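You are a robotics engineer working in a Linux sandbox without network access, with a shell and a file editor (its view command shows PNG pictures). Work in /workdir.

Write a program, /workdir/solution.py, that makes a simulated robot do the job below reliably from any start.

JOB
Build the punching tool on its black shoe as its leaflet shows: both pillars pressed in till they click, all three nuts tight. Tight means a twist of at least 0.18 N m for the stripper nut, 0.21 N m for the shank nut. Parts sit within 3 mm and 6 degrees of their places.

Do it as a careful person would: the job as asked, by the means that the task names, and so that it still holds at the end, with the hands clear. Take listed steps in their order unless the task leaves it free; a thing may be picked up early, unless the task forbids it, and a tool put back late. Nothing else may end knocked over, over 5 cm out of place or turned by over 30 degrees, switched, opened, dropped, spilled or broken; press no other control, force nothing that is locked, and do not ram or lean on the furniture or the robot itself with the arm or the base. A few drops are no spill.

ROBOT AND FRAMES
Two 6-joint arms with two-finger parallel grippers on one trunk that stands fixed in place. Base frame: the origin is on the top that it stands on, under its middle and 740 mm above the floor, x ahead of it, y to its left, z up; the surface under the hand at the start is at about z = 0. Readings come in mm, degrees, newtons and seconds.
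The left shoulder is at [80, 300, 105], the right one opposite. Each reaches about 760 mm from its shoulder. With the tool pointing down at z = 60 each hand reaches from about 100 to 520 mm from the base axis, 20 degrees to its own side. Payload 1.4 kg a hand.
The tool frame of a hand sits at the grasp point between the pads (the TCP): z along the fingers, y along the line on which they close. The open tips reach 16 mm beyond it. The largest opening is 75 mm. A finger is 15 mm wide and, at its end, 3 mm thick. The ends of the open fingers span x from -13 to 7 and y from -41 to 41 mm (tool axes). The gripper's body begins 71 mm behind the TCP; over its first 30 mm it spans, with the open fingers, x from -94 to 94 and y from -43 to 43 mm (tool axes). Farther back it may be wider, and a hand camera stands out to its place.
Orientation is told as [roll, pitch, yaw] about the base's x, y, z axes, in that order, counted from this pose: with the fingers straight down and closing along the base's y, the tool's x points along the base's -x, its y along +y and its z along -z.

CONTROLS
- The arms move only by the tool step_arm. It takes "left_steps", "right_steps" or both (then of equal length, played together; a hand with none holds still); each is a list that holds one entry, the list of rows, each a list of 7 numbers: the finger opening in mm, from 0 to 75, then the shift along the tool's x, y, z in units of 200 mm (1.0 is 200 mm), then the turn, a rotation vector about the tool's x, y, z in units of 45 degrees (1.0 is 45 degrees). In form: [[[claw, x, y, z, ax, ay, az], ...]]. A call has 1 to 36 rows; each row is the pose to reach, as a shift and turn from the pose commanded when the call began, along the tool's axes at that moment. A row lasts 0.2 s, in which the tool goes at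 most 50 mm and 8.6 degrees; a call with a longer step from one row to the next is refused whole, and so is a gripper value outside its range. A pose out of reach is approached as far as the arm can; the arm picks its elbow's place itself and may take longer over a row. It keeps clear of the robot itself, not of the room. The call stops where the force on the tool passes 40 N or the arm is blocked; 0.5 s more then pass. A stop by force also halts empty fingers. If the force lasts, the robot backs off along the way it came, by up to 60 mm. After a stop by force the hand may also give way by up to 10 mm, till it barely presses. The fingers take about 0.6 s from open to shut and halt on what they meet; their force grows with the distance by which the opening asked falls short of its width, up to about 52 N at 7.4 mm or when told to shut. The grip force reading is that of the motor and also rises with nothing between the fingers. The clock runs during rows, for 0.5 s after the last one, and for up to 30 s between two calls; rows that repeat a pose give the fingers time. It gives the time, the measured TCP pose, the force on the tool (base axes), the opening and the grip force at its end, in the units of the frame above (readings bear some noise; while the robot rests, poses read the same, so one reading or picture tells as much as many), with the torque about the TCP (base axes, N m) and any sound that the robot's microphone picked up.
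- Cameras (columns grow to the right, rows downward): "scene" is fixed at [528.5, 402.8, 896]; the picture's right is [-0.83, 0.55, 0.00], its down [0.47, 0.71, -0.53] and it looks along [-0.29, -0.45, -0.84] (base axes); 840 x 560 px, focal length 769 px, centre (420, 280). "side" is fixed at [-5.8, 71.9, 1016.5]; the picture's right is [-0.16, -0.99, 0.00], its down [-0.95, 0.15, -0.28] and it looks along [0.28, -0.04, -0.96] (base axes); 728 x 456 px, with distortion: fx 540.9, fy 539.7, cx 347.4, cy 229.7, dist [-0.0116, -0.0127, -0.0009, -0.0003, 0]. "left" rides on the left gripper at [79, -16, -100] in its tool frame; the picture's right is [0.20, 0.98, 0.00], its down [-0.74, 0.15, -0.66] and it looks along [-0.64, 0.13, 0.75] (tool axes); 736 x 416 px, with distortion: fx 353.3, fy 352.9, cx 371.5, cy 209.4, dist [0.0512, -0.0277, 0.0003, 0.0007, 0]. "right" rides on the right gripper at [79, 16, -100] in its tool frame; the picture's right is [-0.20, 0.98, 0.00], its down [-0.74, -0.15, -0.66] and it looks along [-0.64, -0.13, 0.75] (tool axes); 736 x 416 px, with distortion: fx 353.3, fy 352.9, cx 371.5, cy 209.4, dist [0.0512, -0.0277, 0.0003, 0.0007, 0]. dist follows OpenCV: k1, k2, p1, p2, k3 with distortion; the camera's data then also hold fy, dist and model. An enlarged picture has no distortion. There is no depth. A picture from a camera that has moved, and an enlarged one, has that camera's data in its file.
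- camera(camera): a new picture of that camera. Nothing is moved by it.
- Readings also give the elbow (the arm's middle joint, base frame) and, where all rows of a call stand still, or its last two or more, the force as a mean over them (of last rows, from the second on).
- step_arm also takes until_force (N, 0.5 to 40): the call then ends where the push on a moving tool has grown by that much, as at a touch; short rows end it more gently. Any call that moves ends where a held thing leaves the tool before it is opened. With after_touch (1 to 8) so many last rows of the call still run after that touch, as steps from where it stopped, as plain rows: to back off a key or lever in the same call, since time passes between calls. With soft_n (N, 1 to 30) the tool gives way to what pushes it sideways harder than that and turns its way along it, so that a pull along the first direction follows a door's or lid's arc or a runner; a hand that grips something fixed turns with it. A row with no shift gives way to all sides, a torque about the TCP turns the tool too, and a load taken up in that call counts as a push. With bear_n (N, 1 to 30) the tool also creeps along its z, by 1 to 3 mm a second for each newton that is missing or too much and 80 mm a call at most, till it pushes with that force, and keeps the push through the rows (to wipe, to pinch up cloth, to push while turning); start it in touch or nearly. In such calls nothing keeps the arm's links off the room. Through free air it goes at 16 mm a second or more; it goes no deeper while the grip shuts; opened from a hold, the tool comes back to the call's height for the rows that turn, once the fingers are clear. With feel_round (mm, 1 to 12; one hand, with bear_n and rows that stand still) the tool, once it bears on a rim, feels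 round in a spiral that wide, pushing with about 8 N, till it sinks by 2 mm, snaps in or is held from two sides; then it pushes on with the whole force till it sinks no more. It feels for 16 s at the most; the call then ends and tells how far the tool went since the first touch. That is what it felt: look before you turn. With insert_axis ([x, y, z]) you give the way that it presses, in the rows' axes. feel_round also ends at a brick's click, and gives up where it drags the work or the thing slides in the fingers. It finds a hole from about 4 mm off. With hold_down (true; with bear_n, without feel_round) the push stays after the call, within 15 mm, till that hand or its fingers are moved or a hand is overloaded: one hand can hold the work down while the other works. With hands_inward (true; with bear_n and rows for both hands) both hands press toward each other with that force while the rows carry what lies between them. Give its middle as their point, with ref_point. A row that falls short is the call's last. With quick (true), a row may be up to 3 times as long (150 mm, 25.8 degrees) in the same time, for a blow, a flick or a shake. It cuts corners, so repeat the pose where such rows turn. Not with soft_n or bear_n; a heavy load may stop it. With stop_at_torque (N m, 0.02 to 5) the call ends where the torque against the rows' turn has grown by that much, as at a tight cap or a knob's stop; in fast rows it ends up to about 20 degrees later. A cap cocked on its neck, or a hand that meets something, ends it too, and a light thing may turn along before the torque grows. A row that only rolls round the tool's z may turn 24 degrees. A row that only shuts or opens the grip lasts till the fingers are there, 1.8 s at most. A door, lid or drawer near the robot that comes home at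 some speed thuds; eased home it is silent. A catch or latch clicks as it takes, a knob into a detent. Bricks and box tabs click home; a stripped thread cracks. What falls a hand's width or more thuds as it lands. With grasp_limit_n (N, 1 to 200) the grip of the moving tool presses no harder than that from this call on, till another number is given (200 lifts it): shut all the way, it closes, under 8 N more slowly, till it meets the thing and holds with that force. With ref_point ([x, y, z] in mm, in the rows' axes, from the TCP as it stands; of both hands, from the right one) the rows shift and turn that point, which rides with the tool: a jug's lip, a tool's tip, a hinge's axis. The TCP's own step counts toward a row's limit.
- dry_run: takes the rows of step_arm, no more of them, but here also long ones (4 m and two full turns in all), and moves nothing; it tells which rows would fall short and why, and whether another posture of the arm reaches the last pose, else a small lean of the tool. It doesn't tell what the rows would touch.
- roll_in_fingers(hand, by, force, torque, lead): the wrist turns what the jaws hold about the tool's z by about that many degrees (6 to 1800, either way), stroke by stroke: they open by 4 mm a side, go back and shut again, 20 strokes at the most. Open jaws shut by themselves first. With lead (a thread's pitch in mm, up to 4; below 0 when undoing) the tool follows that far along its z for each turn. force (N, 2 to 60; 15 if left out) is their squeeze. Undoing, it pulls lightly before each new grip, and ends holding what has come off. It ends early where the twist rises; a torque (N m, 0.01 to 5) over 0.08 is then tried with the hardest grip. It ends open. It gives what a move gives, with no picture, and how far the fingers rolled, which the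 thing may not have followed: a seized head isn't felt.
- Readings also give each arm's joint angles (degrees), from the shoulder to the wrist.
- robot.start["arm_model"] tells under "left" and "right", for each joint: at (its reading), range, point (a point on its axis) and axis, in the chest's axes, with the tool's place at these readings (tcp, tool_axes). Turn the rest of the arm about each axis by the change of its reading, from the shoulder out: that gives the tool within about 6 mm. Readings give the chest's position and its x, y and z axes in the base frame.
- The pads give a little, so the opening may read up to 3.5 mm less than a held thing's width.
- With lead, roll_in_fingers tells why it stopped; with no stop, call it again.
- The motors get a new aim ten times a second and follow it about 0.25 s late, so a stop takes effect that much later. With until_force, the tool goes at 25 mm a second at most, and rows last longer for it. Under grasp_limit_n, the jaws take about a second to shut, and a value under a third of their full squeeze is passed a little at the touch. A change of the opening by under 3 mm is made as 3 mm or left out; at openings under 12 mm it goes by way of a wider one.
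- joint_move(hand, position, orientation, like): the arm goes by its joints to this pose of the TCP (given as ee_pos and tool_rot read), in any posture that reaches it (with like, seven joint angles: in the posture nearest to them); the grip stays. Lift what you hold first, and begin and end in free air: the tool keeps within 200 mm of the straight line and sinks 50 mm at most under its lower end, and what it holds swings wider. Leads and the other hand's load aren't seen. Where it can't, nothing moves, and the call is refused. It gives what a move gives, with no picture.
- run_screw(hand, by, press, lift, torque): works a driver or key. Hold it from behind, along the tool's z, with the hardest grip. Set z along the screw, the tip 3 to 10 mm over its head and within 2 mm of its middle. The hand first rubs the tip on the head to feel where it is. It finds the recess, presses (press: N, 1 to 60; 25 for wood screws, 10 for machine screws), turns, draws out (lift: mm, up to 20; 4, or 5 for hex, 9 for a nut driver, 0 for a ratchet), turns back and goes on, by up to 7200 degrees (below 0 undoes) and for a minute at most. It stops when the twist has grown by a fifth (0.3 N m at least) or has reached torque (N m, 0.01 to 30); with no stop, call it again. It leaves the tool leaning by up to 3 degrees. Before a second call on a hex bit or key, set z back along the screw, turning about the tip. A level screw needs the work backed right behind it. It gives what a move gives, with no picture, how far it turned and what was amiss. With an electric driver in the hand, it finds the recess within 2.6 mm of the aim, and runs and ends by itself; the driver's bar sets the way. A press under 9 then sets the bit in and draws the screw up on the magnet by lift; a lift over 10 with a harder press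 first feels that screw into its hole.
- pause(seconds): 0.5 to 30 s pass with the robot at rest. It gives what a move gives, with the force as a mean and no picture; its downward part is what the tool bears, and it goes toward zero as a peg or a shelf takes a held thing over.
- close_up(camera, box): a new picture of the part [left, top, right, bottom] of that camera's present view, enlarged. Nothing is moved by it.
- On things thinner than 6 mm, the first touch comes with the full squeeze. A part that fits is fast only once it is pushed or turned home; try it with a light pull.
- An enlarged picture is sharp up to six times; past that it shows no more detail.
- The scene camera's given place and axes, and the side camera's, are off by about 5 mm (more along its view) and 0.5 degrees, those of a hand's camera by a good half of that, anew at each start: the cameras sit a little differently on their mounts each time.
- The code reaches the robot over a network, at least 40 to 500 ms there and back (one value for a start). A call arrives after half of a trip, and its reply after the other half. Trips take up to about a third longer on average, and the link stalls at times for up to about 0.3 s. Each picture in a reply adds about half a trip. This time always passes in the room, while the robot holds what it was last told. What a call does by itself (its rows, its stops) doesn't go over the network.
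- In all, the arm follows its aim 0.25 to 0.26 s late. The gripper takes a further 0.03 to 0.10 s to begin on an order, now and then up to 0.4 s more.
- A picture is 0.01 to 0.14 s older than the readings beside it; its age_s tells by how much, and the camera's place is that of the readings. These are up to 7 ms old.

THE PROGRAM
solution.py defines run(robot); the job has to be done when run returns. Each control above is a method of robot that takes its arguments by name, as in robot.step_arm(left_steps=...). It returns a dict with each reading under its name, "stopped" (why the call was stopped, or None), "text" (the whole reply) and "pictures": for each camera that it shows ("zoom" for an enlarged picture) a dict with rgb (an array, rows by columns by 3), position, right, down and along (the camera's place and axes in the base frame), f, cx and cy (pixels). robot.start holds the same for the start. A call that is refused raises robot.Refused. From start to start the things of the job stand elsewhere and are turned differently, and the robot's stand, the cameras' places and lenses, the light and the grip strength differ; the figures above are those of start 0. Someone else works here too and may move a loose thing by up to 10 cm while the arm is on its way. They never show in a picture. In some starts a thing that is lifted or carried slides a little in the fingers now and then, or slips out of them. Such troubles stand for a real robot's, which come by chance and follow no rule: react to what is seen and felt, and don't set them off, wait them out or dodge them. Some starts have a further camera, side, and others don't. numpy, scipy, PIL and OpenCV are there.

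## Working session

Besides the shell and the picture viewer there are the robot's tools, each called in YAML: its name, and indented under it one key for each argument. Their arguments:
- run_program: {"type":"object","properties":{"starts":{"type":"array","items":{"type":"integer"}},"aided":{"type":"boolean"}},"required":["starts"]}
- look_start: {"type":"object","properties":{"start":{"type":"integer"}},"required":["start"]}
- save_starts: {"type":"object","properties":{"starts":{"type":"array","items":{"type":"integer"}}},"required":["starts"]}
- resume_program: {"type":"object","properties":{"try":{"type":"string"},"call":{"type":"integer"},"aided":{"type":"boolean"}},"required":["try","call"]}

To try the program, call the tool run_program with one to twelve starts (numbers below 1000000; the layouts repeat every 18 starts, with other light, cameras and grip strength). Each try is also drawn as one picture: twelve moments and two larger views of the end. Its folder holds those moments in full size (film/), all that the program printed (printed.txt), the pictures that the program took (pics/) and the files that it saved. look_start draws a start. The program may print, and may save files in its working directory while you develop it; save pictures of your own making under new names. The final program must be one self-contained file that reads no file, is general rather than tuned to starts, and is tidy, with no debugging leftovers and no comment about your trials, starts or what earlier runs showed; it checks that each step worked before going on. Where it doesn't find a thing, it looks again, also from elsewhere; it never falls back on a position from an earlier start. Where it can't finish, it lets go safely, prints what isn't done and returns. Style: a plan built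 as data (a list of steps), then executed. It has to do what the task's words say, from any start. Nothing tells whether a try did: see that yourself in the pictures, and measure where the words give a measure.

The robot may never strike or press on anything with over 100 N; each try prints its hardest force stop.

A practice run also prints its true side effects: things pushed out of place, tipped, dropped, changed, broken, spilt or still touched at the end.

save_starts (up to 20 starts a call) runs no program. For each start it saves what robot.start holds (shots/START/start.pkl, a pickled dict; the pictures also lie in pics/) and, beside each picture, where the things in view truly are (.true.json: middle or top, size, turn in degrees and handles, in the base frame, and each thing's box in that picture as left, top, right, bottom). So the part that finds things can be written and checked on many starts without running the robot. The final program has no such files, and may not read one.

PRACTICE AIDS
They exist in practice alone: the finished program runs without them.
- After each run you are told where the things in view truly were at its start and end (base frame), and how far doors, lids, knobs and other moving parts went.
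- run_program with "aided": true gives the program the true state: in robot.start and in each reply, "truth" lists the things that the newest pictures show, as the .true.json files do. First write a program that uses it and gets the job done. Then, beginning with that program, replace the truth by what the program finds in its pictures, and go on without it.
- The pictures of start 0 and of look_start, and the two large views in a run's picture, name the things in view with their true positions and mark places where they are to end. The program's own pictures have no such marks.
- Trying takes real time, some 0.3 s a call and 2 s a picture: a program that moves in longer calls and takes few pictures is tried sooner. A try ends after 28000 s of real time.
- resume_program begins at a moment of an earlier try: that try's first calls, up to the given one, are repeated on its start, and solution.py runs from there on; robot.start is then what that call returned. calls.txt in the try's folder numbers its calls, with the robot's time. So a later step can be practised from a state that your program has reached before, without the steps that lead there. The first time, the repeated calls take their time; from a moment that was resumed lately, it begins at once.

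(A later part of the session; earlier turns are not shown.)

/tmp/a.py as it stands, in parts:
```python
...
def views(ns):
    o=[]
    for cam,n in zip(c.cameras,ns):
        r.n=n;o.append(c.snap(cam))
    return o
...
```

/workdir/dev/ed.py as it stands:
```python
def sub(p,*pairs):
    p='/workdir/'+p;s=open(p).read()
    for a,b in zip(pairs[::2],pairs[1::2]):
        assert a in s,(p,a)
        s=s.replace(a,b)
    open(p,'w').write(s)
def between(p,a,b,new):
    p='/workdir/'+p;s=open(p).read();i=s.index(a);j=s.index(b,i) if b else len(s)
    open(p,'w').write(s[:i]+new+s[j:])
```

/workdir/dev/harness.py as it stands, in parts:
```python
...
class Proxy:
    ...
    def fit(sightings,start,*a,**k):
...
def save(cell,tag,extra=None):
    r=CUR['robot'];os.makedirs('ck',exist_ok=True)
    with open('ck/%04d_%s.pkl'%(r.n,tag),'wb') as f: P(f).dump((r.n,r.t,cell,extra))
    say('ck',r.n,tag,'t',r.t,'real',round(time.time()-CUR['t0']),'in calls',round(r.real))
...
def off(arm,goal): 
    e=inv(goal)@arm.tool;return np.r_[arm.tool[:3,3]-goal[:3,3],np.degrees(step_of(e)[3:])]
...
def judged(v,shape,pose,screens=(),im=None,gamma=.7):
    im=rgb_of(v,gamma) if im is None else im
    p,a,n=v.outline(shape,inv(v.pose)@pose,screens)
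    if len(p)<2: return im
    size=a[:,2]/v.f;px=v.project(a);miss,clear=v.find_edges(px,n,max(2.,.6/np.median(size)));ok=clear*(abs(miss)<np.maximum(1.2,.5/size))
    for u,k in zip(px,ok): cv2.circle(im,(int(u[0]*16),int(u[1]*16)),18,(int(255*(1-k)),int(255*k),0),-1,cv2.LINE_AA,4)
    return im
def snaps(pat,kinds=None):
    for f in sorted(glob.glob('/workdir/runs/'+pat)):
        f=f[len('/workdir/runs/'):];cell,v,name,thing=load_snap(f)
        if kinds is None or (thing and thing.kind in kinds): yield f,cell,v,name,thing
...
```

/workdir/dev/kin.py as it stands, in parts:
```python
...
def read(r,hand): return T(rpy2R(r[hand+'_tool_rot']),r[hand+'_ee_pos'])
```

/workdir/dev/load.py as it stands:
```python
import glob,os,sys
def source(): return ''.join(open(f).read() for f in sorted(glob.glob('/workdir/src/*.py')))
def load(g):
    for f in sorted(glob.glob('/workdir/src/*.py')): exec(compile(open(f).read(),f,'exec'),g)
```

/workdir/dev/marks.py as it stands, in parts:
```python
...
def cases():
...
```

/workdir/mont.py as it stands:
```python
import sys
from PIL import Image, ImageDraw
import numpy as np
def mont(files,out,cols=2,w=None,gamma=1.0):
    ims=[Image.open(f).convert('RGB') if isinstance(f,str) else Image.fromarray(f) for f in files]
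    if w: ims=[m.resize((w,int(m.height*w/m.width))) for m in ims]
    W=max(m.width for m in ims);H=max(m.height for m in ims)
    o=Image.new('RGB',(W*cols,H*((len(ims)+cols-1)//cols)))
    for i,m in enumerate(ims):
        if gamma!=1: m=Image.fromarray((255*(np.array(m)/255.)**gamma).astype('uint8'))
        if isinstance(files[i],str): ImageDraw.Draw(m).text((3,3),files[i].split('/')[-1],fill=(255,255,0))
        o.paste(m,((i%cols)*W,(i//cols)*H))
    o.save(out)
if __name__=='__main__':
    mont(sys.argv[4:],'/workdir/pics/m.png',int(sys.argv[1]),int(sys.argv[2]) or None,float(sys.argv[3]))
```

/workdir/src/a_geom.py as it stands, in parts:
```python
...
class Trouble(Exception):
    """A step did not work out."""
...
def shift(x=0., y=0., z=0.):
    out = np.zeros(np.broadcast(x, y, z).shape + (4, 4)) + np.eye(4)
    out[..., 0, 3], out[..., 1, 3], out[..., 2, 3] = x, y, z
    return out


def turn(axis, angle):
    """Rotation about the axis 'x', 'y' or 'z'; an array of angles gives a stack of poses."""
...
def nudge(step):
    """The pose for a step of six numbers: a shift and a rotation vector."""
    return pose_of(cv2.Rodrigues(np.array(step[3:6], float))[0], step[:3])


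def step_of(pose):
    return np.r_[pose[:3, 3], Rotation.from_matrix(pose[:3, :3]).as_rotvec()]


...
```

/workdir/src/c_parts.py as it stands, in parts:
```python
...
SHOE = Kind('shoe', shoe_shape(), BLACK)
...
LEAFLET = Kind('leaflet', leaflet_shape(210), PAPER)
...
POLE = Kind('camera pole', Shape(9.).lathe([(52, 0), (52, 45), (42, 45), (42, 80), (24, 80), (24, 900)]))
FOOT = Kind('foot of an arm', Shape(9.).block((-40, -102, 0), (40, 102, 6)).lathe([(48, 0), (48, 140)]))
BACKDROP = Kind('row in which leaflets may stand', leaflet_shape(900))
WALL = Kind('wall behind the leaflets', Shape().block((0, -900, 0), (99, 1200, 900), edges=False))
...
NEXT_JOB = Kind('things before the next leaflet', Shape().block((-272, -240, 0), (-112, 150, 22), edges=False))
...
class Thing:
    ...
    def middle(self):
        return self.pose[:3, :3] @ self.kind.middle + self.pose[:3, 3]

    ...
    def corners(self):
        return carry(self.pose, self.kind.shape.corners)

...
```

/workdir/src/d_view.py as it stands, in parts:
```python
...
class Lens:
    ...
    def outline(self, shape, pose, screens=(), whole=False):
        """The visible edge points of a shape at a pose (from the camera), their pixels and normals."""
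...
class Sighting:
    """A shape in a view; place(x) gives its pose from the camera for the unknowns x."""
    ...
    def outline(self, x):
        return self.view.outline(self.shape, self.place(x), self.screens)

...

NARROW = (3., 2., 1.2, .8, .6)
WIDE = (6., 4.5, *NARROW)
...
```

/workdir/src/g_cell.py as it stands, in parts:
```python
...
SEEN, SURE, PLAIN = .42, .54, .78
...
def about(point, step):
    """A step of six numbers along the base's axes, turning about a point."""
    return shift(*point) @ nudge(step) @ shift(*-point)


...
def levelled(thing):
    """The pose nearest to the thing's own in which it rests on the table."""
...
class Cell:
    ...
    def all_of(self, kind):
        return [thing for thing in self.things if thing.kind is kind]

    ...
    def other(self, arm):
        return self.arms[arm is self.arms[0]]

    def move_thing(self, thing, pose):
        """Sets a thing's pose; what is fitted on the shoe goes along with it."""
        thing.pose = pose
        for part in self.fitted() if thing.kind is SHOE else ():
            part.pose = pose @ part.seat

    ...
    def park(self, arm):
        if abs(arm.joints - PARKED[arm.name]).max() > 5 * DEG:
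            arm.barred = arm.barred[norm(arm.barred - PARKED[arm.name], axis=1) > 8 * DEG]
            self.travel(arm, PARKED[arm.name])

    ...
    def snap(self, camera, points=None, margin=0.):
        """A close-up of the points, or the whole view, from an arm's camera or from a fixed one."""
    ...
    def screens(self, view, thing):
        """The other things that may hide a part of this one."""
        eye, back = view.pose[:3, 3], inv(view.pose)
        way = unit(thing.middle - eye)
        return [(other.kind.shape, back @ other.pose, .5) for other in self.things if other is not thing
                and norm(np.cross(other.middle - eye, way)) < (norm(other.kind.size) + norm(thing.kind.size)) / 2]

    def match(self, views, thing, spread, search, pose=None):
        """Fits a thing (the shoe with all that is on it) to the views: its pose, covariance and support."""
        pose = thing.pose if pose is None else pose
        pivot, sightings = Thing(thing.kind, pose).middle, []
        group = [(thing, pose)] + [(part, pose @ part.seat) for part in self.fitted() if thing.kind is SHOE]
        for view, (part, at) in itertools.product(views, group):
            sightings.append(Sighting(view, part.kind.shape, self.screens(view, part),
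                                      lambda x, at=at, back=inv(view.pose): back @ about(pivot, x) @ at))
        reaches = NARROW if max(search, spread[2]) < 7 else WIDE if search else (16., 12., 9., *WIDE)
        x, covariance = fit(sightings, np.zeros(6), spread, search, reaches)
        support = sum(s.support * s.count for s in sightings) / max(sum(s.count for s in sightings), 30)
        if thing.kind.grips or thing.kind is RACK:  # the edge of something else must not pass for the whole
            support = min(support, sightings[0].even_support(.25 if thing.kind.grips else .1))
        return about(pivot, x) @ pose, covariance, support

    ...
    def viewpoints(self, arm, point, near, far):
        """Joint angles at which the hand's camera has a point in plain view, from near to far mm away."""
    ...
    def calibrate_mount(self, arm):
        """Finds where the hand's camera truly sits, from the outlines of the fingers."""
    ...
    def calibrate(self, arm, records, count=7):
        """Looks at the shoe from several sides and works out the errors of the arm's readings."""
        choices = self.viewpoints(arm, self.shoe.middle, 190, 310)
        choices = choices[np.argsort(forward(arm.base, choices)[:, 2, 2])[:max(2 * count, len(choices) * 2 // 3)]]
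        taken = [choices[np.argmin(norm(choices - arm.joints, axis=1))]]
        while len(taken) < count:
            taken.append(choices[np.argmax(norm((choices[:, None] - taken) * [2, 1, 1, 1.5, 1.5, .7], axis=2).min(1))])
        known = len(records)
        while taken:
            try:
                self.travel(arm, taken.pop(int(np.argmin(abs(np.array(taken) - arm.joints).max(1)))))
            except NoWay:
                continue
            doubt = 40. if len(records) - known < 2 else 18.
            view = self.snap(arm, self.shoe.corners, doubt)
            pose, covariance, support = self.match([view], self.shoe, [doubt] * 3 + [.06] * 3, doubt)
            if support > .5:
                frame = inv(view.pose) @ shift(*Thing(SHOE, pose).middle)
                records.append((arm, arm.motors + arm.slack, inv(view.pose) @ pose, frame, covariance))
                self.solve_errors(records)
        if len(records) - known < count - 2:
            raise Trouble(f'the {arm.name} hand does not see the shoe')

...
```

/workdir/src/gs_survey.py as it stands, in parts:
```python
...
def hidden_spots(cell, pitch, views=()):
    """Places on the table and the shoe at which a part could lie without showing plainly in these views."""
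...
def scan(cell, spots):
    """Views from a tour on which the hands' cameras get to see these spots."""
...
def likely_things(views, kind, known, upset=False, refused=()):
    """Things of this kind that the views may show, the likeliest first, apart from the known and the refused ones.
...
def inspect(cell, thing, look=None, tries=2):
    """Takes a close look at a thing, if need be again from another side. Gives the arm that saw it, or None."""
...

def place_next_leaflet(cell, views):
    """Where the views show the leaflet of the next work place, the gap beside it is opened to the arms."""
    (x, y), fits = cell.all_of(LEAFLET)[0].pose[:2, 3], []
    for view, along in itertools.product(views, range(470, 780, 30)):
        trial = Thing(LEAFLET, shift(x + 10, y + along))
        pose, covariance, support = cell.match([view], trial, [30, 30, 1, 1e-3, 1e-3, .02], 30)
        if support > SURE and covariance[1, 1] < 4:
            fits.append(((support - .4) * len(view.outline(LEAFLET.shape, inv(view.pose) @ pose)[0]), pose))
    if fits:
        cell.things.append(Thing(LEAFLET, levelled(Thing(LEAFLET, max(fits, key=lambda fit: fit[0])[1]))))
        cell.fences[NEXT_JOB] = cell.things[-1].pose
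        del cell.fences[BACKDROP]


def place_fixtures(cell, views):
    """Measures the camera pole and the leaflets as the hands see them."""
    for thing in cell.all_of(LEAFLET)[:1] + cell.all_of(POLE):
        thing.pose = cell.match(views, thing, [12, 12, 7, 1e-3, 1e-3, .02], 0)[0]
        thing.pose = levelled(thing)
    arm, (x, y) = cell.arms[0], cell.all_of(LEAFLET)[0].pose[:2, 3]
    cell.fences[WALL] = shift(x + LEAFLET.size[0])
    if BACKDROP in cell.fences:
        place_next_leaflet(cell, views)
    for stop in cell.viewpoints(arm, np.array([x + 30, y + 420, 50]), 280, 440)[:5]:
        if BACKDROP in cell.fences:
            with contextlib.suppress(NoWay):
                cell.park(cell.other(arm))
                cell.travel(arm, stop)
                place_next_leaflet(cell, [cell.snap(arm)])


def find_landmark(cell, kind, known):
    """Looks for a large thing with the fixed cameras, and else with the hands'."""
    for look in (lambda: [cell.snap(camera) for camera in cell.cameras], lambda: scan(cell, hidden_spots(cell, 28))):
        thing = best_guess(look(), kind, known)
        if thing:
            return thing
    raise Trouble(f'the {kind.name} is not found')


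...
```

```bash
cd /workdir; sed -n 80,140p dev/harness.py; cat dev/firsts.py | head -40; ls -d runs/*/snaps | wc -l
```

```text
    def look_at(cell,arm,thing,*a,**k):
        CUR['subject']=thing;m=thing.middle;r=l0(cell,arm,thing,*a,**k);log('LOOK',thing.kind.name,m,thing.middle-m,r,thing.propped);CUR['subject']=None;return r
    Cell.look_at=look_at
    c0=Cell.check_seat
    def check_seat(cell,arm,thing,lead_in,looks):
        CUR['subject']=thing;m=CUR.get('mute');CUR['mute']=True;r=c0(cell,arm,thing,lead_in,looks);CUR['mute']=m;log('   doubts',[(round(float(d[0])+.35,2),round(d[1])) for d in looks]);log('SEAT',thing.kind.name,r,thing.seat is not None);CUR['subject']=None;return r
    Cell.check_seat=check_seat
    n0=G['next_leg']
    def next_leg(*a):
        t=time.time();l=n0(*a);log('LEG',l.thing.kind.name,l.arm.name,'tilt',round(l.grasp.tilt/DEG),'cost',round(l.cost,1),'seat' if l.end.seat is not None else l.end.pose[:3,3],'%.0fs'%(time.time()-t));return l
    G['next_leg']=next_leg
    p0=Arm.play
    def play(arm,*a,**k):
        r=p0(arm,*a,**k);i=CUR.get('ins')
        if i and i.arm is arm and arm.held is i.thing and i.height<i.lead_in+8: log('   AT',(inv(i.cell.shoe.pose@i.seat)@arm.held.pose)[:3,3].round(1),sys._getframe(1).f_code.co_name)
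        return r
    Arm.play=play
    i0=Insertion.__init__
    def init(s,*a): i0(s,*a);CUR['ins']=s
    Insertion.__init__=init
    m0=Cell.settle
    def settle(*a):
        m=CUR.get('mute');CUR['mute']=True;r=m0(*a);CUR['mute']=m;log('   settle',round(r[0],2));return r
    Cell.settle=settle
class P(pickle.Pickler):
    def persistent_id(s,o):
        if isinstance(o,Proxy): return 'robot'
        if isinstance(o,Kind): return o.name
class U(pickle.Unpickler):
    def persistent_load(s,p): return CUR.get('robot') if p=='robot' else KINDS[p]
    def find_class(s,m,n): return G[n] if n in G and m in('harness','__main__','builtins','dbg') and isinstance(G[n],type) else super().find_class(m,n)
def save(cell,tag,extra=None):
    r=CUR['robot'];os.makedirs('ck',exist_ok=True)
    with open('ck/%04d_%s.pkl'%(r.n,tag),'wb') as f: P(f).dump((r.n,r.t,cell,extra))
    say('ck',r.n,tag,'t',r.t,'real',round(time.time()-CUR['t0']),'in calls',round(r.real))
def restore(path):
    n,t,cell,extra=U(open(glob.glob('/workdir/runs/'+path)[0],'rb')).load()
    if CUR.get('robot'): CUR['robot'].n=n
    for a in cell.arms: a.__dict__.setdefault('heard','');hasattr(a.lens,'greys') or setattr(a.lens,'greys',list(greys_of(path.split('/')[0],a.name)));a.__dict__.setdefault('barred',np.zeros((0,6)))
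    cell.__dict__.setdefault('anchor',levelled(cell.shoe) if hasattr(cell.shoe,'propped') else None)
    cell.__dict__.setdefault('tried',[]);cell.__dict__.setdefault('seats',[])
    for t in cell.things: t.__dict__.setdefault('propped',False);t.__dict__.setdefault('trust',.1)
    return cell,extra
def load_snap(path):
    cell,v,png,name,thing=U(open(glob.glob('/workdir/runs/'+path)[0],'rb')).load()
    cell.__dict__.setdefault('tried',[]);cell.__dict__.setdefault('seats',[])
    for t in cell.things: t.__dict__.setdefault('trust',0.)
    v.image=np.log(cv2.imdecode(png,1).astype(np.float32)+14)
    if 'grey' not in v.__dict__: v.grey=np.median(v.image[:len(v.image)//2:5,::5]@TINTS,(0,1)) if 'scan' in path or name not in SHOULDERS else np.median(greys_of(path.split('/')[0],name),0)
    return cell,v,name,thing
@functools.cache
def greys_of(run,name): return [s[2].grey for s in itertools.islice(snaps(run+'/snaps/*_scan.pkl'),20) if s[3]==name]
def begin(robot):
    CUR['robot']=Proxy(robot);CUR['t0']=time.time();watch();return CUR['robot']
def off(arm,goal): 
    e=inv(goal)@arm.tool;return np.r_[arm.tool[:3,3]-goal[:3,3],np.degrees(step_of(e)[3:])]
def gauge(c,T):
    S=[t for t in T if t.kind is SHOE][0].pose
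    if S[:2,0]@c.shoe.pose[:2,0]<0: S=S@turn('z',np.pi)
    return c.shoe.pose@inv(S)
def report(c,T):
# firsts.py pattern part parts: first guesses against the truth
from harness import *
pat,part,parts=sys.argv[1],int(sys.argv[2]),int(sys.argv[3])
for d in sorted(glob.glob('/workdir/runs/'+pat))[part::parts]:
    run=d.split('/')[-1];views=[]
    for f,cell,v,name,thing in snaps(run+'/snaps/*.pkl'):
        if 'look_at' in f: break
        if 'scan' in f: views.append(v)
    def wrong(L): return ['%s %d'%(t.kind.name,e) for t in L for e in [norm(true_for(f,cell,t).middle-t.middle)] if e>12]
    old=[t for t in cell.things if t.kind in STOCK];cell.things=[t for t in cell.things if t not in old];new=[];t0=time.time()
    fences=[Thing(k,p) for k,p in cell.fences.items() if k in (WALL,NEXT_JOB)]
    for kind in missing(cell):
        t=kind is not PUNCH and best_guess(views,kind,cell.things+fences)
        if t: new.append(t);cell.things.append(t)
    print(run,len(old),wrong(old),'->',len(new),wrong(new),'%.0fs'%(time.time()-t0),flush=True)
92
```

```bash
cd /workdir; cat > dev/marks3.py <<'E'
from harness import *
TRUE=dict(enumerate([(609,-52),(510,-56),(597,1),(560,-84),(587,-196),(610,42),(560,-151),(594,38),(611,-45),(568,-52),(610,-81),(584,-300),(531,-28),(605,-161),(612,-53),(603,-44),(564,-50),(626,-206)]))
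if __name__=='__main__':
 seen=set()
 for d in sorted(glob.glob('/workdir/runs/0[4-9]*')):
    run=d.split('/')[-1];views=[];st=int(run.split('start')[-1])
    if st in seen or st%2!=int(sys.argv[1]) or not glob.glob(d+'/snaps/*calibrate.pkl'): continue
    seen.add(st)
    try:
      for f,cell,v,name,thing in snaps(run+'/snaps/*.pkl'):
        if 'look_at' in f: break
        if 'scan' in f: views.append(v);before=cell.all_of(LEAFLET)[0].middle
    except Exception as e: print(st,e);continue
    L=cell.all_of(LEAFLET);t=L[0]
    s=cell.match(views,t,[1,1,1,1e-3,1e-3,.002],0)[2]
    per=[(round(float(cell.match([v],t,[4,4,3,.005,.005,.01],3)[2]),2),len(v.outline(LEAFLET.shape,inv(v.pose)@t.pose,cell.screens(v,t))[0])) for v in views]
    print(st%18,st,'before',(before[:2]-TRUE[st%18]).round(),'after',(t.middle[:2]-TRUE[st%18]).round(),'yaw',round(np.degrees(np.arctan2(t.pose[1,0],t.pose[0,0])),1),'sup %.2f'%s,[p for p in per if p[1]>30],'next',[(l.middle-t.middle)[:2].round().tolist() for l in L[1:]],flush=True)
E
(timeout 570 dev/py /workdir/dev/marks3.py 0 > /tmp/m0 2>&1 & timeout 570 dev/py /workdir/dev/marks3.py 1 > /tmp/m1 2>&1; wait); cat /tmp/m0 /tmp/m1 | sort -n | cut -c1-200
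```

```text
0 108 before [ 4. 14.] after [11.  3.] yaw 3.3 sup 0.50 [(0.56, 113), (0.52, 65), (0.7, 37), (0.72, 39), (0.62, 57)] next [[3.0, 591.0]]
0 144 before [ 4. -8.] after [-4. -7.] yaw -0.5 sup 0.33 [(0.61, 31), (0.51, 36), (0.49, 58), (0.49, 36)] next [[14.0, 601.0]]
0 90 before [-8.  3.] after [-0. -0.] yaw -1.1 sup 0.40 [(0.61, 35), (0.6, 55), (0.98, 46), (0.99, 41), (0.51, 36), (0.99, 41)] next [[15.0, 599.0]]
1 109 before [14. 21.] after [ 0. 30.] yaw 0.6 sup 0.42 [(0.65, 47), (0.22, 35), (0.68, 32), (0.95, 47), (0.55, 38)] next [[1.0, 567.0]]
1 91 before [ 3. 10.] after [-2.  1.] yaw -0.1 sup 0.81 [(0.9, 53), (0.81, 40), (1.0, 32), (0.94, 49), (0.99, 35)] next [[9.0, 598.0]]
2 128 before [16.  5.] after [15.  4.] yaw 3.4 sup 0.44 [(0.92, 42), (0.97, 47), (0.92, 42), (0.72, 68)] next [[18.0, 538.0]]
2 92 before [-7.  3.] after [15.  2.] yaw 6.2 sup 0.46 [(0.43, 38), (0.31, 40), (0.69, 106)] next [[16.0, 540.0]]
3 111 before [30.  2.] after [11.  3.] yaw 3.9 sup 0.50 [(0.98, 71), (0.95, 44), (0.93, 35), (0.98, 50), (0.75, 46), (0.92, 31), (0.99, 32), (0.95, 39)] next [[6.0, 578.0]]
3 75 before [ 7. -1.] after [5. 3.] yaw 3.6 sup 0.27 [(0.96, 71), (0.9, 45), (0.69, 52), (0.48, 32), (0.59, 44), (0.88, 31), (0.94, 40), (0.91, 50)] next [[11.0, 578.0]]
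3 93 before [ 7. 10.] after [15.  6.] yaw 5.2 sup 0.48 [(0.55, 49), (0.62, 44), (0.57, 50), (0.98, 45), (0.71, 32)] next [[-0.0, 570.0]]
4 58 before [14. -0.] after [ 2. -1.] yaw 9.1 sup 0.56 [(0.59, 99), (0.95, 38), (0.79, 109), (0.93, 43)] next [[19.0, 637.0]]
4 76 before [  1. -14.] after [ 3. -6.] yaw 9.0 sup 0.49 [(0.54, 99), (0.93, 39), (0.79, 51)] next [[19.0, 644.0]]
4 94 before [ 3. -0.] after [ 2. -3.] yaw 8.1 sup 0.61 [(0.88, 93), (0.89, 39), (0.91, 49), (0.99, 38), (0.83, 106), (0.97, 46)] next [[21.0, 650.0]]
5 59 before [-9. 23.] after [10. 23.] yaw -1.7 sup 0.60 [(0.77, 41), (0.8, 47), (0.97, 39), (0.74, 117)] next [[5.0, 547.0]]
5 95 before [14.  9.] after [12. -2.] yaw -0.4 sup 0.42 [(0.46, 55), (0.47, 42), (0.6, 53), (0.85, 38), (0.98, 49)] next [[8.0, 595.0]]
6 60 before [ 8. 13.] after [8. 4.] yaw 0.3 sup 0.58 [(0.8, 113), (0.97, 91)] next [[-0.0, 596.0]]
7 133 before [-4.  5.] after [10.  7.] yaw 0.1 sup 0.50 [(0.94, 37), (0.91, 40), (0.89, 41), (0.97, 58), (0.98, 64)] next [[15.0, 503.0]]
7 61 before [-4.  2.] after [3. 1.] yaw -0.8 sup 0.61 [(0.91, 42), (0.8, 38), (0.92, 86), (0.88, 44)] next [[20.0, 509.0]]
7 79 before [-15.  13.] after [6. 3.] yaw -1.1 sup 0.62 [(0.91, 95), (0.98, 71), (0.99, 31)] next [[16.0, 506.0]]
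7 97 before [-4.  5.] after [8. 5.] yaw -0.4 sup 0.47 [(0.89, 90), (0.95, 46), (0.99, 56), (0.98, 67)] next [[13.0, 504.0]]
8 62 before [13. -4.] after [-2. -9.] yaw -1.1 sup 0.48 [(0.91, 101), (0.88, 107), (0.95, 39), (0.94, 32), (0.98, 53), (0.97, 33), (0.98, 42)] next [[5.0, 597.0]]
9 63 before [-22. -16.] after [-6. -4.] yaw -0.8 sup 0.37 [(0.76, 40), (0.82, 44), (0.9, 47), (0.73, 37), (0.54, 63), (0.5, 38)] next []
9 81 before [11. -5.] after [10.  8.] yaw 0.1 sup 0.47 [(0.65, 70), (0.78, 39), (0.94, 38), (0.71, 62), (0.91, 92), (0.8, 36)] next [[-18.0, 593.0]]
10 100 before [-9. -9.] after [4. 4.] yaw 2.4 sup 0.42 [(0.72, 58), (0.59, 41), (0.38, 31), (0.63, 38), (0.97, 42)] next [[13.0, 518.0]]
10 64 before [ 3. -1.] after [7. 3.] yaw 2.7 sup 0.42 [(0.98, 50), (0.96, 42), (0.81, 36), (0.41, 34), (0.39, 35), (0.91, 41), (0.57, 35), (0.72, 96), (0.99, 35)] next [[8.0, 523.0]]
11 101 before [ 6. 10.] after [-1.  7.] yaw -1.0 sup 0.69 [(0.38, 33), (0.95, 41), (0.96, 34), (0.99, 32), (0.98, 47), (0.92, 120)] next [[23.0, 694.0]]
11 65 before [-5. -1.] after [-5.  1.] yaw -1.0 sup 0.47 [(0.6, 41), (0.76, 33), (0.94, 33), (0.44, 46), (0.99, 41), (0.8, 54)] next [[34.0, 690.0]]
12 102 before [4. 1.] after [3. 1.] yaw 4.2 sup 0.57 [(0.85, 50), (0.86, 37), (0.94, 36), (0.97, 39), (0.98, 37)] next [[36.0, 628.0]]
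12 120 before [4. 1.] after [5. 1.] yaw 4.0 sup 0.66 [(0.91, 52), (0.79, 41), (0.94, 78), (0.97, 37), (0.99, 39)] next [[37.0, 629.0]]
12 66 before [14.  9.] after [6. 5.] yaw 6.3 sup 0.50 [(0.34, 36), (0.59, 93), (0.77, 46)] next [[31.0, 622.0]]
12 84 before [-8.  9.] after [1. 1.] yaw 4.4 sup 0.41 [(0.45, 34), (0.96, 41), (0.98, 34), (0.7, 41)] next [[37.0, 623.0]]
13 103 before [8. 1.] after [-4. -1.] yaw -0.1 sup 0.40 [(0.64, 103), (0.68, 41), (0.95, 37), (0.55, 31), (0.95, 48)] next [[22.0, 601.0]]
13 121 before [ 7. -7.] after [-2. -3.] yaw -0.6 sup 0.38 [(0.98, 54), (0.94, 31), (0.96, 60), (0.99, 47), (0.96, 45), (0.47, 31), (0.92, 120), (0.88, 37), (0.77, 40)] next [[9.0, 601.0]]
13 67 before [-4. -7.] after [-4. -2.] yaw -0.5 sup 0.47 [(0.96, 33), (0.82, 58), (0.94, 39), (0.97, 66), (0.99, 48), (0.65, 77), (0.61, 45), (0.93, 41), (0.49, 41)] next [[10.0, 604.0]]
14 122 before [ 1. -7.] after [ 7. -4.] yaw -0.4 sup 0.57 [(0.82, 108), (0.98, 77), (0.98, 40)] next [[-1.0, 603.0]]
15 105 before [ 9. -2.] after [ 2. -2.] yaw 0.0 sup 0.57 [(0.81, 44), (0.91, 33), (0.88, 102), (0.92, 32), (0.97, 36)] next [[13.0, 588.0]]
15 123 before [9. 3.] after [11.  7.] yaw 3.1 sup 0.43 [(0.47, 105), (0.3, 34), (0.47, 38), (0.83, 66), (0.41, 50)] next [[3.0, 582.0]]
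15 69 before [10.  6.] after [ 2. -2.] yaw 0.3 sup 0.58 [(0.97, 37), (0.82, 44), (0.96, 54), (0.94, 32), (0.98, 73), (0.98, 37)] next [[10.0, 587.0]]
15 87 before [-2.  6.] after [ 1. -1.] yaw -0.1 sup 0.64 [(0.92, 59), (0.79, 44), (0.91, 53), (0.54, 32), (0.96, 37), (0.88, 61)] next [[26.0, 592.0]]
16 124 before [ 4. 12.] after [ 4. -4.] yaw 0.0 sup 0.57 [(0.94, 41), (0.83, 46), (0.99, 58), (0.99, 48), (0.99, 32), (0.96, 63), (0.84, 98), (0.98, 38)] next [[1.0, 595.0]]
16 70 before [ 4. 12.] after [10. -1.] yaw 1.1 sup 0.55 [(0.79, 42), (0.81, 47), (0.98, 46), (0.91, 36), (0.88, 43), (0.67, 61), (0.96, 37)] next [[10.0, 596.0]]
17 125 before [-2.  2.] after [-6. -4.] yaw 0.9 sup 0.65 [(0.87, 103), (0.97, 39), (0.96, 39), (0.92, 39), (0.91, 39), (0.94, 37)] next [[-5.0, 649.0]]
17 71 before [  9. -32.] after [  6. -32.] yaw 4.4 sup 0.38 [(0.54, 92), (0.32, 32), (0.41, 58), (0.46, 39), (0.55, 108), (0.35, 31), (0.27, 31), (0.46, 43)] next [[-18.0, 677.0]]
```

```bash
cd /workdir; cat > /tmp/e.py <<'E'
from ed import *
sub('src/gs_survey.py','''def place_next_leaflet(cell, views):''','''def fit_leaflet(cell, views, leaflet):
    """The support and pose of the best of many fits from nudged starts; the print draws most of them astray."""
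    spread, best = np.array([8, 8, 4, .003, .003, .03]), (0., leaflet.pose)
    for attempt in range(80):
        start = leaflet.pose if attempt < 50 else best[1]
        start = about(leaflet.middle, cell.rng.normal(size=6) * spread) @ levelled(Thing(LEAFLET, start))
        pose, _, support = cell.match(views, leaflet, spread, 6 * (attempt % 2), start)
        if support > best[0]:
            best = support, pose
    return best[0], levelled(Thing(LEAFLET, best[1]))


def place_next_leaflet(cell, views):''',
'''        cell.things.append(Thing(LEAFLET, levelled(Thing(LEAFLET, max(fits, key=lambda fit: fit[0])[1]))))
        cell.fences[NEXT_JOB] = cell.things[-1].pose
''','''        _, pose, view = max(fits, key=lambda fit: fit[0])
        cell.fences[NEXT_JOB] = fit_leaflet(cell, [view], Thing(LEAFLET, pose))[1]
        cell.things.append(Thing(LEAFLET, cell.fences[NEXT_JOB]))
''','''inv(view.pose) @ pose)[0]), pose))''','''inv(view.pose) @ pose)[0]), pose, view))''',
'''    for thing in cell.all_of(LEAFLET)[:1] + cell.all_of(POLE):
        thing.pose = cell.match(views, thing, [12, 12, 7, 1e-3, 1e-3, .02], 0)[0]
        thing.pose = levelled(thing)
    arm, (x, y) = cell.arms[0], cell.all_of(LEAFLET)[0].pose[:2, 3]
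''','''    pole, leaflet = cell.all_of(POLE)[0], cell.all_of(LEAFLET)[0]
    pole.pose = levelled(Thing(POLE, cell.match(views, pole, [12, 12, 7, 1e-3, 1e-3, .02], 0)[0]))
    leaflet.pose = fit_leaflet(cell, views, leaflet)[1]
    arm, (x, y) = cell.arms[0], leaflet.pose[:2, 3]
''')
s=open('/workdir/src/gs_survey.py').read()
s=s[:s.index('def find_landmark')]+'''def overviews(cell):
    """Views of the whole table: first from the fixed cameras, then from the hands'."""
    yield [cell.snap(camera) for camera in cell.cameras]
    yield scan(cell, hidden_spots(cell, 28))


def spot_shoe(cell, known, refused=()):
    for views in overviews(cell):
        for shoe in likely_things(views, SHOE, known, refused=refused):
            return shoe
    raise Trouble('the shoe is not found')


def spot_leaflet(cell):
    """Finds the leaflet that stands behind the shoe."""
    for views in overviews(cell):
        likely = []
        for leaflet in likely_things(views, LEAFLET, cell.things):
            ahead, aside, _ = leaflet.pose[:3, 3] - cell.shoe.middle
            if ahead > 0 and abs(aside) < 350 and all(norm(leaflet.middle - other.middle) > 40 for other in likely):
                likely.append(leaflet)
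        fits = [fit_leaflet(cell, [view], leaflet) for leaflet in likely[:4] for view in views
                if len(view.outline(LEAFLET.shape, inv(view.pose) @ leaflet.pose)[0]) > 60]
        support, pose = max(fits, key=lambda fit: fit[0], default=(0, None))
        if support > SURE:
            return Thing(LEAFLET, pose)
    raise Trouble('the leaflet is not found')


def find_shoe_again(cell):
    """Looks for a shoe that is no longer where it was."""
    shoe = cell.shoe
    look = functools.partial(cell.look_at, thing=shoe, doubt=16, enough=(SEEN + SURE) / 2)
    if not inspect(cell, shoe, look, tries=3):
        found = spot_shoe(cell, [thing for thing in cell.things if thing.seat is None and thing is not shoe]).pose
        cell.move_thing(shoe, found if found[:3, 0] @ shoe.pose[:3, 0] > 0 else found @ turn('z', np.pi))
        if not inspect(cell, shoe, look, tries=3):
            raise Trouble('the shoe is not found')
    cell.anchor, cell.shoe_in_doubt = levelled(shoe), False


def get_bearings(cell):
    """Finds the shoe and the leaflet, and learns on the shoe by how much the arms' readings are off."""
    doubted = cell.all_of(SHOE)
    cell.things = [thing for thing in cell.things if thing.kind in (POLE, FOOT)]
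    for arm in cell.arms:
        cell.calibrate_mount(arm)
        cell.park(arm)
    cell.things.append(spot_shoe(cell, cell.things, doubted))
    cell.things.append(spot_leaflet(cell))
    x = cell.things[-1].corners[:, 0].min() - 10
    cell.fences.update({BACKDROP: shift(x), WALL: shift(x + LEAFLET.size[0])})
    records = []
    for arm in cell.arms:
        cell.calibrate(arm, records)
        cell.park(arm)
'''
open('/workdir/src/gs_survey.py','w').write(s)
sub('src/gs_survey.py',"x = cell.things[-1].corners[:, 0].min() - 10","x = cell.things[-1].pose[0, 3] - 15")
sub('src/g_cell.py','''        choices = self.viewpoints(arm, self.shoe.middle, 190, 310)
''','''        choices = self.viewpoints(arm, self.shoe.middle, 190, 310)
        if not len(choices):
            raise Trouble(f'the {arm.name} hand has no room to look at the shoe')
''')
E
dev/py /tmp/e.py; grep -n "best_guess\|find_landmark" src/*.py dev/harness.py dev/stub*.py
cat > dev/marks2.py <<'E'
from marks import *
from marks3 import TRUE
for st,c in cases():
    if st%2!=int(sys.argv[1]): continue
    c.things.append(spot_shoe(c,c.things));t0=time.process_time()
    t=spot_leaflet(c);c.things.append(t)
    x=t.pose[0,3]-15;c.fences.update({BACKDROP: shift(x), WALL: shift(x + LEAFLET.size[0])})
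    print(st%18,st,(t.middle[:2]-TRUE[st%18]).round().astype(int),round(np.degrees(np.arctan2(t.pose[1,0],t.pose[0,0])),1),[len(c.viewpoints(a,c.shoe.middle,190,310)) for a in c.arms],flush=True)
E
(timeout 570 dev/py /workdir/dev/marks2.py 0 > /tmp/m0 2>&1 & timeout 570 dev/py /workdir/dev/marks2.py 1 > /tmp/m1 2>&1; wait); cat /tmp/m0 /tmp/m1 | sort -n | cut -c1-200 | paste - - - -
```

```text
0 1008 [-1  9] -0.2 [29, 28]	0 108 [ 5 -1] -0.3 [30, 28]	0 144 [-4 -7] -0.5 [29, 28]	0 162 [ 2 -7] -0.2 [16, 39]
0 90 [-4 -3] -0.3 [26, 27]	1 109 [5 0] 0.2 [26, 24]	1 145 [ 2 -1] 0.1 [28, 25]	1 163 [5 0] -0.1 [25, 27]
1 91 [-2 -3] -1.1 [25, 26]	2 1010 [3 0] 3.7 [35, 8]	2 110 [ 2 -3] 3.9 [31, 10]	2 128 [1 4] 4.0 [34, 23]
2 146 [ 13 123] -1.3 [32, 9]	2 92 [-10   0] 4.4 [33, 13]	3 111 [ 5 -1] 3.5 [24, 31]	3 147 [ 2 -3] 2.0 [28, 26]
3 75 [-3 -1] 3.7 [29, 28]	3 93 [-2  3] 3.6 [23, 36]	4 1012 [7 0] 7.8 [13, 34]	4 112 [ 6 -5] 8.2 [17, 40]
4 148 [ 3 -9] 8.3 [17, 36]	4 76 [-4 -1] 6.9 [18, 35]	4 94 [1 1] 8.1 [16, 35]	5 113 [2 2] -1.1 [24, 25]
5 149 [5 4] -1.2 [22, 24]	5 95 [0 4] -1.4 [22, 24]	6 114 [-5 -1] -0.1 [10, 16]	6 150 [ 6 -5] -1.0 [11, 20]
7 115 [-3 -6] -0.6 [36, 8]	7 133 [2 5] -0.3 [38, 8]	7 151 [-11  -9] -1.2 [38, 8]	7 79 [-2  2] -1.0 [23, 20]
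7 97 [-1  2] -0.6 [38, 8]	8 116 [0 0] -1.9 [21, 19]	8 152 [14 12] -2.2 [17, 18]	9 117 [-2  5] 0.7 [33, 13]
9 153 [-2 -1] -1.0 [33, 13]	9 81 [ 9 -4] -1.0 [33, 16]	10 100 [-12  -8] 1.2 [13, 15]	10 1000 [-3 -3] 0.9 [11, 15]
10 154 [9 2] 1.6 [13, 18]	10 64 [-1  1] 1.6 [12, 15]	11 1001 [5 1] -1.0 [15, 37]	11 101 [ -1 -18] -1.8 [11, 41]
11 155 [0 3] -1.1 [18, 38]	11 65 [-2 -1] -0.9 [18, 36]	12 1002 [-4 -1] 4.0 [32, 29]	12 102 [-1  1] 3.8 [29, 29]
12 120 [-2 -1] 4.3 [32, 28]	12 156 [ 7 -5] 3.8 [33, 28]	12 66 [ 7 -1] 3.5 [30, 30]	12 84 [-2  5] 3.9 [29, 28]
13 103 [2 1] 1.0 [12, 35]	13 121 [ 9 -2] 0.3 [10, 34]	13 157 [ 0 -5] 0.1 [15, 32]	13 67 [-1 -7] -0.2 [12, 35]
14 1004 [0 3] 0.2 [23, 28]	14 104 [6 2] 0.2 [28, 28]	14 122 [ -3 -10] 0.0 [23, 27]	14 158 [ 7 -4] 0.3 [27, 28]
15 105 [ 5 -4] -0.2 [22, 40]	15 123 [-6 -3] -0.1 [26, 33]	15 159 [-4  3] 0.1 [26, 29]	15 69 [3 1] 0.1 [26, 35]
15 87 [-7 19] -0.5 [30, 28]	16 1006 [10 -6] 0.7 [27, 28]	16 106 [6 2] -0.7 [32, 25]	16 124 [-5  3] 0.1 [33, 22]
16 160 [-10 -11] -0.1 [29, 27]	16 70 [-2 10] -0.6 [31, 22]	17 107 [10 -4] 0.6 [8, 37]	17 125 [14  0] 0.6 [5, 37]
17 161 [ 0 -9] 1.3 [4, 32]	17 71 [-4  2] 1.5 [6, 38]		
```

```bash
cd /workdir; cat > dev/marks4.py <<'E'
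from harness import *
from marks3 import TRUE
seen=set()
for d in sorted(glob.glob('/workdir/runs/0[4-9]*')):
    run=d.split('/')[-1];views=[];st=int(run.split('start')[-1]);extra=[]
    if st in seen or st%2!=int(sys.argv[1]) or not glob.glob(d+'/snaps/*calibrate.pkl'): continue
    seen.add(st)
    for f,c,v,name,thing in snaps(run+'/snaps/*.pkl'):
        if 'look_at' in f: break
        if 'scan' in f: views.append(v);cell=c
        if 'fixtures' in f: extra.append(v)
    t=cell.all_of(LEAFLET)[0];t0=time.process_time()
    s,t.pose=fit_leaflet(cell,views,t)
    for vs in [views]+[[v] for v in extra]:
        if BACKDROP in cell.fences: place_next_leaflet(cell,vs)
    yaw=lambda t:round(float(np.degrees(np.arctan2(t.pose[1,0],t.pose[0,0]))),1)
    print(st%18,st,(t.middle[:2]-TRUE[st%18]).round().astype(int),yaw(t),'%.2f'%s,[((l.middle[:2]-TRUE[st%18]).round().astype(int).tolist(),yaw(l)) for l in cell.all_of(LEAFLET)[1:]],round(time.process_time()-t0),flush=True)
E
(timeout 570 dev/py /workdir/dev/marks4.py 0 > /tmp/m0 2>&1 & timeout 570 dev/py /workdir/dev/marks4.py 1 > /tmp/m1 2>&1; wait); cat /tmp/m0 /tmp/m1 | sort -n | cut -c1-200 | paste - -
```

```text
0 108 [5 7] -0.5 0.59 [([20, 593], -0.7)] 11	0 144 [-2  0] -0.1 0.74 [([1, 593], 0.1)] 11
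0 90 [-1 -1] -0.2 0.62 [([17, 602], -0.1)] 13	1 109 [-3 12] -0.2 0.77 [([0, 595], -0.3)] 12
1 91 [-2  1] -0.3 0.83 [([2, 595], -0.4)] 12	2 128 [25 32] 3.5 0.66 [([35, 542], -1.5)] 11
2 92 [25  4] 3.9 0.70 [([31, 542], -0.6)] 10	3 111 [12  3] 3.4 0.65 [([24, 592], -0.3)] 15
3 75 [6 4] 3.3 0.63 [([26, 594], -0.3)] 14	3 93 [6 3] 2.5 0.67 [([14, 575], -1.0)] 14
4 58 [-4  2] 8.8 0.64 [([16, 643], 0.1)] 13	4 76 [14  0] 8.9 0.61 [([22, 638], 0.1)] 12
4 94 [ 3 -7] 8.1 0.65 [([23, 639], -0.3)] 15	5 59 [ 9 -6] -1.5 0.62 [([23, 600], -0.4)] 11
5 95 [19 -1] -0.3 0.62 [([20, 588], -2.4)] 9	6 60 [10  4] -0.4 0.77 [([6, 608], 0.4)] 11
7 133 [14  7] 0.1 0.67 [([28, 511], -0.2)] 12	7 61 [ 7 -3] -1.0 0.61 [([20, 508], -0.2)] 10
7 79 [-4  4] 0.2 0.65 [([21, 508], 0.1)] 10	7 97 [ 9 -3] 0.6 0.57 [([19, 509], 0.2)] 14
8 62 [-6 -6] -2.4 0.72 [([5, 587], -0.6)] 13	9 63 [-2 13] 0.4 0.59 [] 9
9 81 [-2  6] 0.0 0.64 [([-10, 600], -0.2)] 13	10 100 [17  4] 1.9 0.64 [([17, 523], -0.1)] 11
10 64 [7 3] 2.7 0.69 [([17, 526], -0.2)] 15	11 101 [-7  4] -0.9 0.77 [([18, 697], 0.6)] 13
11 65 [4 5] -1.0 0.76 [([29, 691], -1.1)] 12	12 102 [2 2] 3.0 0.64 [([51, 634], -0.7)] 11
12 120 [9 9] 3.6 0.73 [([52, 644], -0.4)] 12	12 66 [11 -3] 3.8 0.72 [([39, 632], -0.1)] 10
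12 84 [3 1] 4.7 0.80 [([34, 624], -0.6)] 12	13 103 [-4 -1] -0.2 0.62 [([11, 598], -0.6)] 15
13 121 [ 9 -6] -1.0 0.63 [([8, 601], -0.1)] 14	13 67 [ 0 -1] 0.6 0.67 [([4, 597], -0.3)] 15
14 122 [-3  0] -0.7 0.66 [([2, 596], -0.2)] 13	15 105 [5 8] -0.4 0.72 [([21, 588], -1.7)] 12
15 123 [5 0] -0.4 0.60 [([11, 587], -0.3)] 14	15 69 [ 0 -2] 0.1 0.63 [([18, 587], -1.2)] 13
15 87 [4 8] -0.4 0.68 [([19, 588], -1.1)] 12	16 124 [-4 -1] -1.1 0.57 [([5, 587], -0.1)] 15
16 70 [4 3] -0.3 0.67 [([27, 605], -1.4)] 12	17 125 [-7 -3] 0.5 0.72 [([-13, 645], -0.3)] 12
17 71 [-9 -2] 0.5 0.75 [([-12, 645], -0.9)] 14	
```

```bash
cd /workdir; cat > /tmp/c.py <<'E'
from marks import *
from marks3 import TRUE
ims=[]
for st,c in cases():
    if st not in (146,): continue
    vs=[c.snap(k) for k in c.cameras];kind=LEAFLET
    c.things.append(spot_shoe(c,c.things));likely=[]
    for leaflet in likely_things(vs, LEAFLET, c.things):
        ahead, aside, _ = leaflet.pose[:3, 3] - c.shoe.middle
        if ahead > 0 and abs(aside) < 350 and all(norm(leaflet.middle - other.middle) > 40 for other in likely): likely.append(leaflet)
    for i,t in enumerate(likely[:3]):
      for j,v in enumerate(vs):
        o=[fit_leaflet(c,[v],t) for _ in range(4)];s,pose=o[0]
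        print(t.middle,j,len(v.outline(kind.shape,inv(v.pose)@t.pose)[0]),len(v.outline(kind.shape,inv(v.pose)@t.pose,c.screens(v,t))[0]),[(round(float(s),2),Thing(kind,p).middle[:2].round().tolist()) for s,p in o])
        f=f'/tmp/h{st}_{i}{j}.png';Image.fromarray(judged(v,kind.shape,pose)).save(f);ims.append(f)
os.system('/workdir/dev/py /workdir/mont.py 2 600 1 '+' '.join(ims[:4]))
E
dev/py /tmp/c.py
```

```text
[601.39  20.53 132.5 ] 0 110 15 [(0.46, [593.0, 10.0]), (0.46, [598.0, 10.0]), (0.46, [592.0, 8.0]), (0.46, [593.0, 10.0])]
[601.39  20.53 132.5 ] 1 111 111 [(0.81, [592.0, 4.0]), (0.85, [592.0, 3.0]), (0.72, [589.0, 20.0]), (0.47, [616.0, 19.0])]
[589.67 -18.68 132.5 ] 0 111 11 [(0.46, [593.0, 11.0]), (0.46, [597.0, 9.0]), (0.46, [593.0, 7.0]), (0.46, [593.0, 8.0])]
[589.67 -18.68 132.5 ] 1 147 147 [(0.76, [597.0, -8.0]), (0.76, [597.0, -8.0]), (0.78, [597.0, -9.0]), (0.66, [597.0, -11.0])]
[590.33 139.69 132.5 ] 0 112 41 [(0.82, [608.0, 122.0]), (0.83, [610.0, 124.0]), (0.82, [618.0, 126.0]), (0.82, [616.0, 126.0])]
[590.33 139.69 132.5 ] 1 101 101 [(0.73, [582.0, 137.0]), (0.72, [582.0, 137.0]), (0.72, [582.0, 136.0]), (0.71, [582.0, 138.0])]
```

View /workdir/pics/m.png

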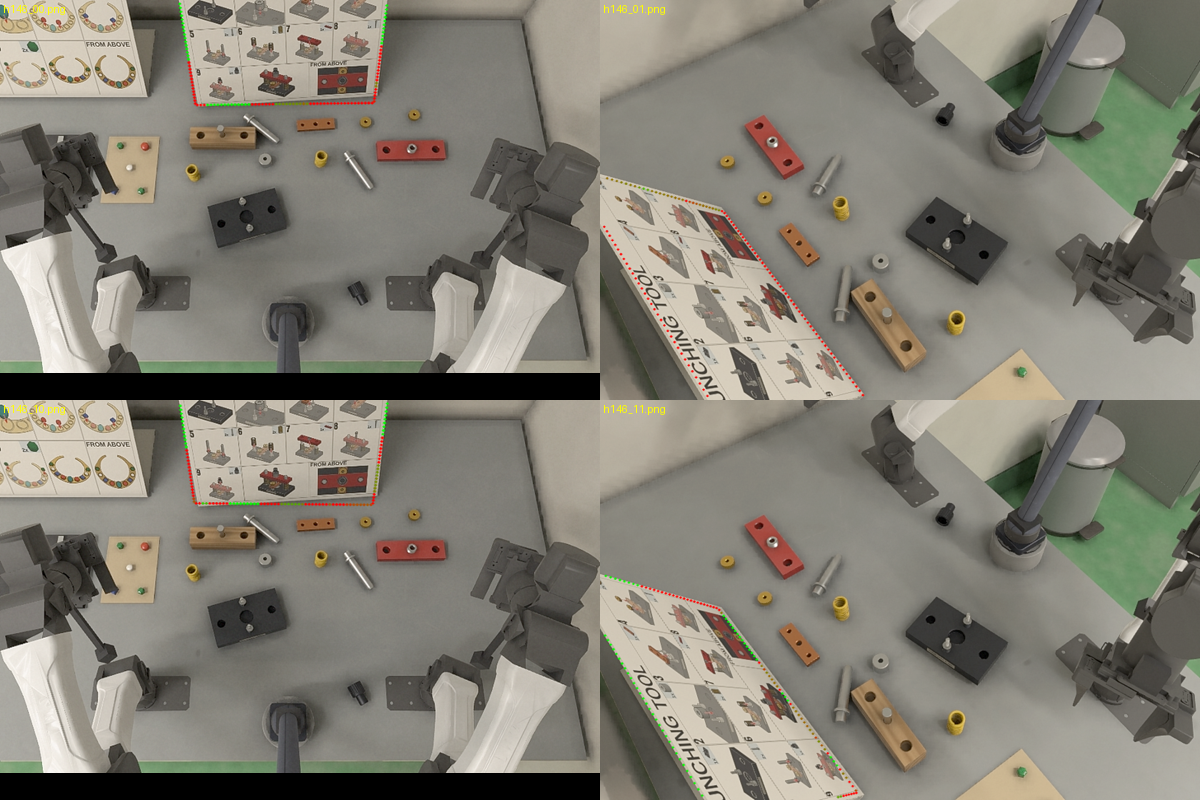

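```bash
cd /workdir; cat > /tmp/e.py <<'E'
from ed import *
s=open('/workdir/src/gs_survey.py').read()
a,b=s.index('def fit_leaflet'),s.index('def place_next_leaflet')
s=s[:a]+'''def fit_leaflet(cell, views, leaflet):
    """The support and pose of the best of many fits from nudged starts; the print draws most of them astray."""
    def moved(x):
        return about(leaflet.middle, x) @ leaflet.pose

    sightings = [Sighting(view, LEAFLET.shape, (), lambda x, back=inv(view.pose): back @ moved(x)) for view in views]
    spread, best, top = np.array([8, 8, 4, .003, .003, .03]), np.zeros(6), 0.
    for attempt in range(80):
        start = cell.rng.normal(size=6) * spread + (attempt > 50) * best * [1, 1, 0, 0, 0, 1]
        x, _ = fit(sightings, start, spread, 6 * (attempt % 2))
        if joint_support(sightings, 80) > top:
            best, top = x, joint_support(sightings, 80)
    return top, levelled(Thing(LEAFLET, moved(best)))


def mean_pose(poses):
    return poses[0] @ nudge(np.mean([step_of(inv(poses[0]) @ pose) for pose in poses], 0))


'''+s[b:]
a,b=s.index('        fits = [fit_leaflet(cell, [view], leaflet) for'),s.index("    raise Trouble('the leaflet is not found')")
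s=s[:a]+'''        trials = [[fit_leaflet(cell, [view], leaflet) for view in views] for leaflet in likely[:4]]
        fits = max(trials, key=lambda fits: sum(support ** 4 for support, _ in fits), default=[])
        poses = [pose for support, pose in fits if support > max(SURE, *(other - .08 for other, _ in fits))]
        if poses:
            return Thing(LEAFLET, mean_pose(poses))
'''+s[b:]
open('/workdir/src/gs_survey.py','w').write(s)
sub('src/gs_survey.py','leaflet.pose = fit_leaflet(cell, views, leaflet)[1]','leaflet.pose = mean_pose([leaflet.pose, fit_leaflet(cell, views, leaflet)[1]])')
sub('src/d_view.py','''NARROW = (3.''','''def joint_support(sightings, least):
    """The support of several sightings together; it counts for less if they have fewer than least points."""
    return sum(s.support * s.count for s in sightings) / max(sum(s.count for s in sightings), least)


NARROW = (3.''')
sub('src/g_cell.py','sum(s.support * s.count for s in sightings) / max(sum(s.count for s in sightings), 30)','joint_support(sightings, 30)',
'choices = self.viewpoints(arm, self.shoe.middle, 190, 310)','choices = np.vstack([self.viewpoints(arm, self.shoe.middle, 190, 310) for _ in range(4)])[:4 * count]')
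E
dev/py /tmp/e.py; sed -i 's/,\[len(c.viewpoints.*arms\],flush/,flush/' dev/marks2.py
(timeout 1100 dev/py /workdir/dev/marks2.py 0 > /tmp/m0 2>&1 & timeout 1100 dev/py /workdir/dev/marks2.py 1 > /tmp/m1 2>&1; wait); cat /tmp/m0 /tmp/m1 | sort -n | cut -c1-200 | paste - - - - - -
```

```text
Still running in the background as job /tmp/bash_jobs.1000/483c3fadc6a4 (pid 12414).
```

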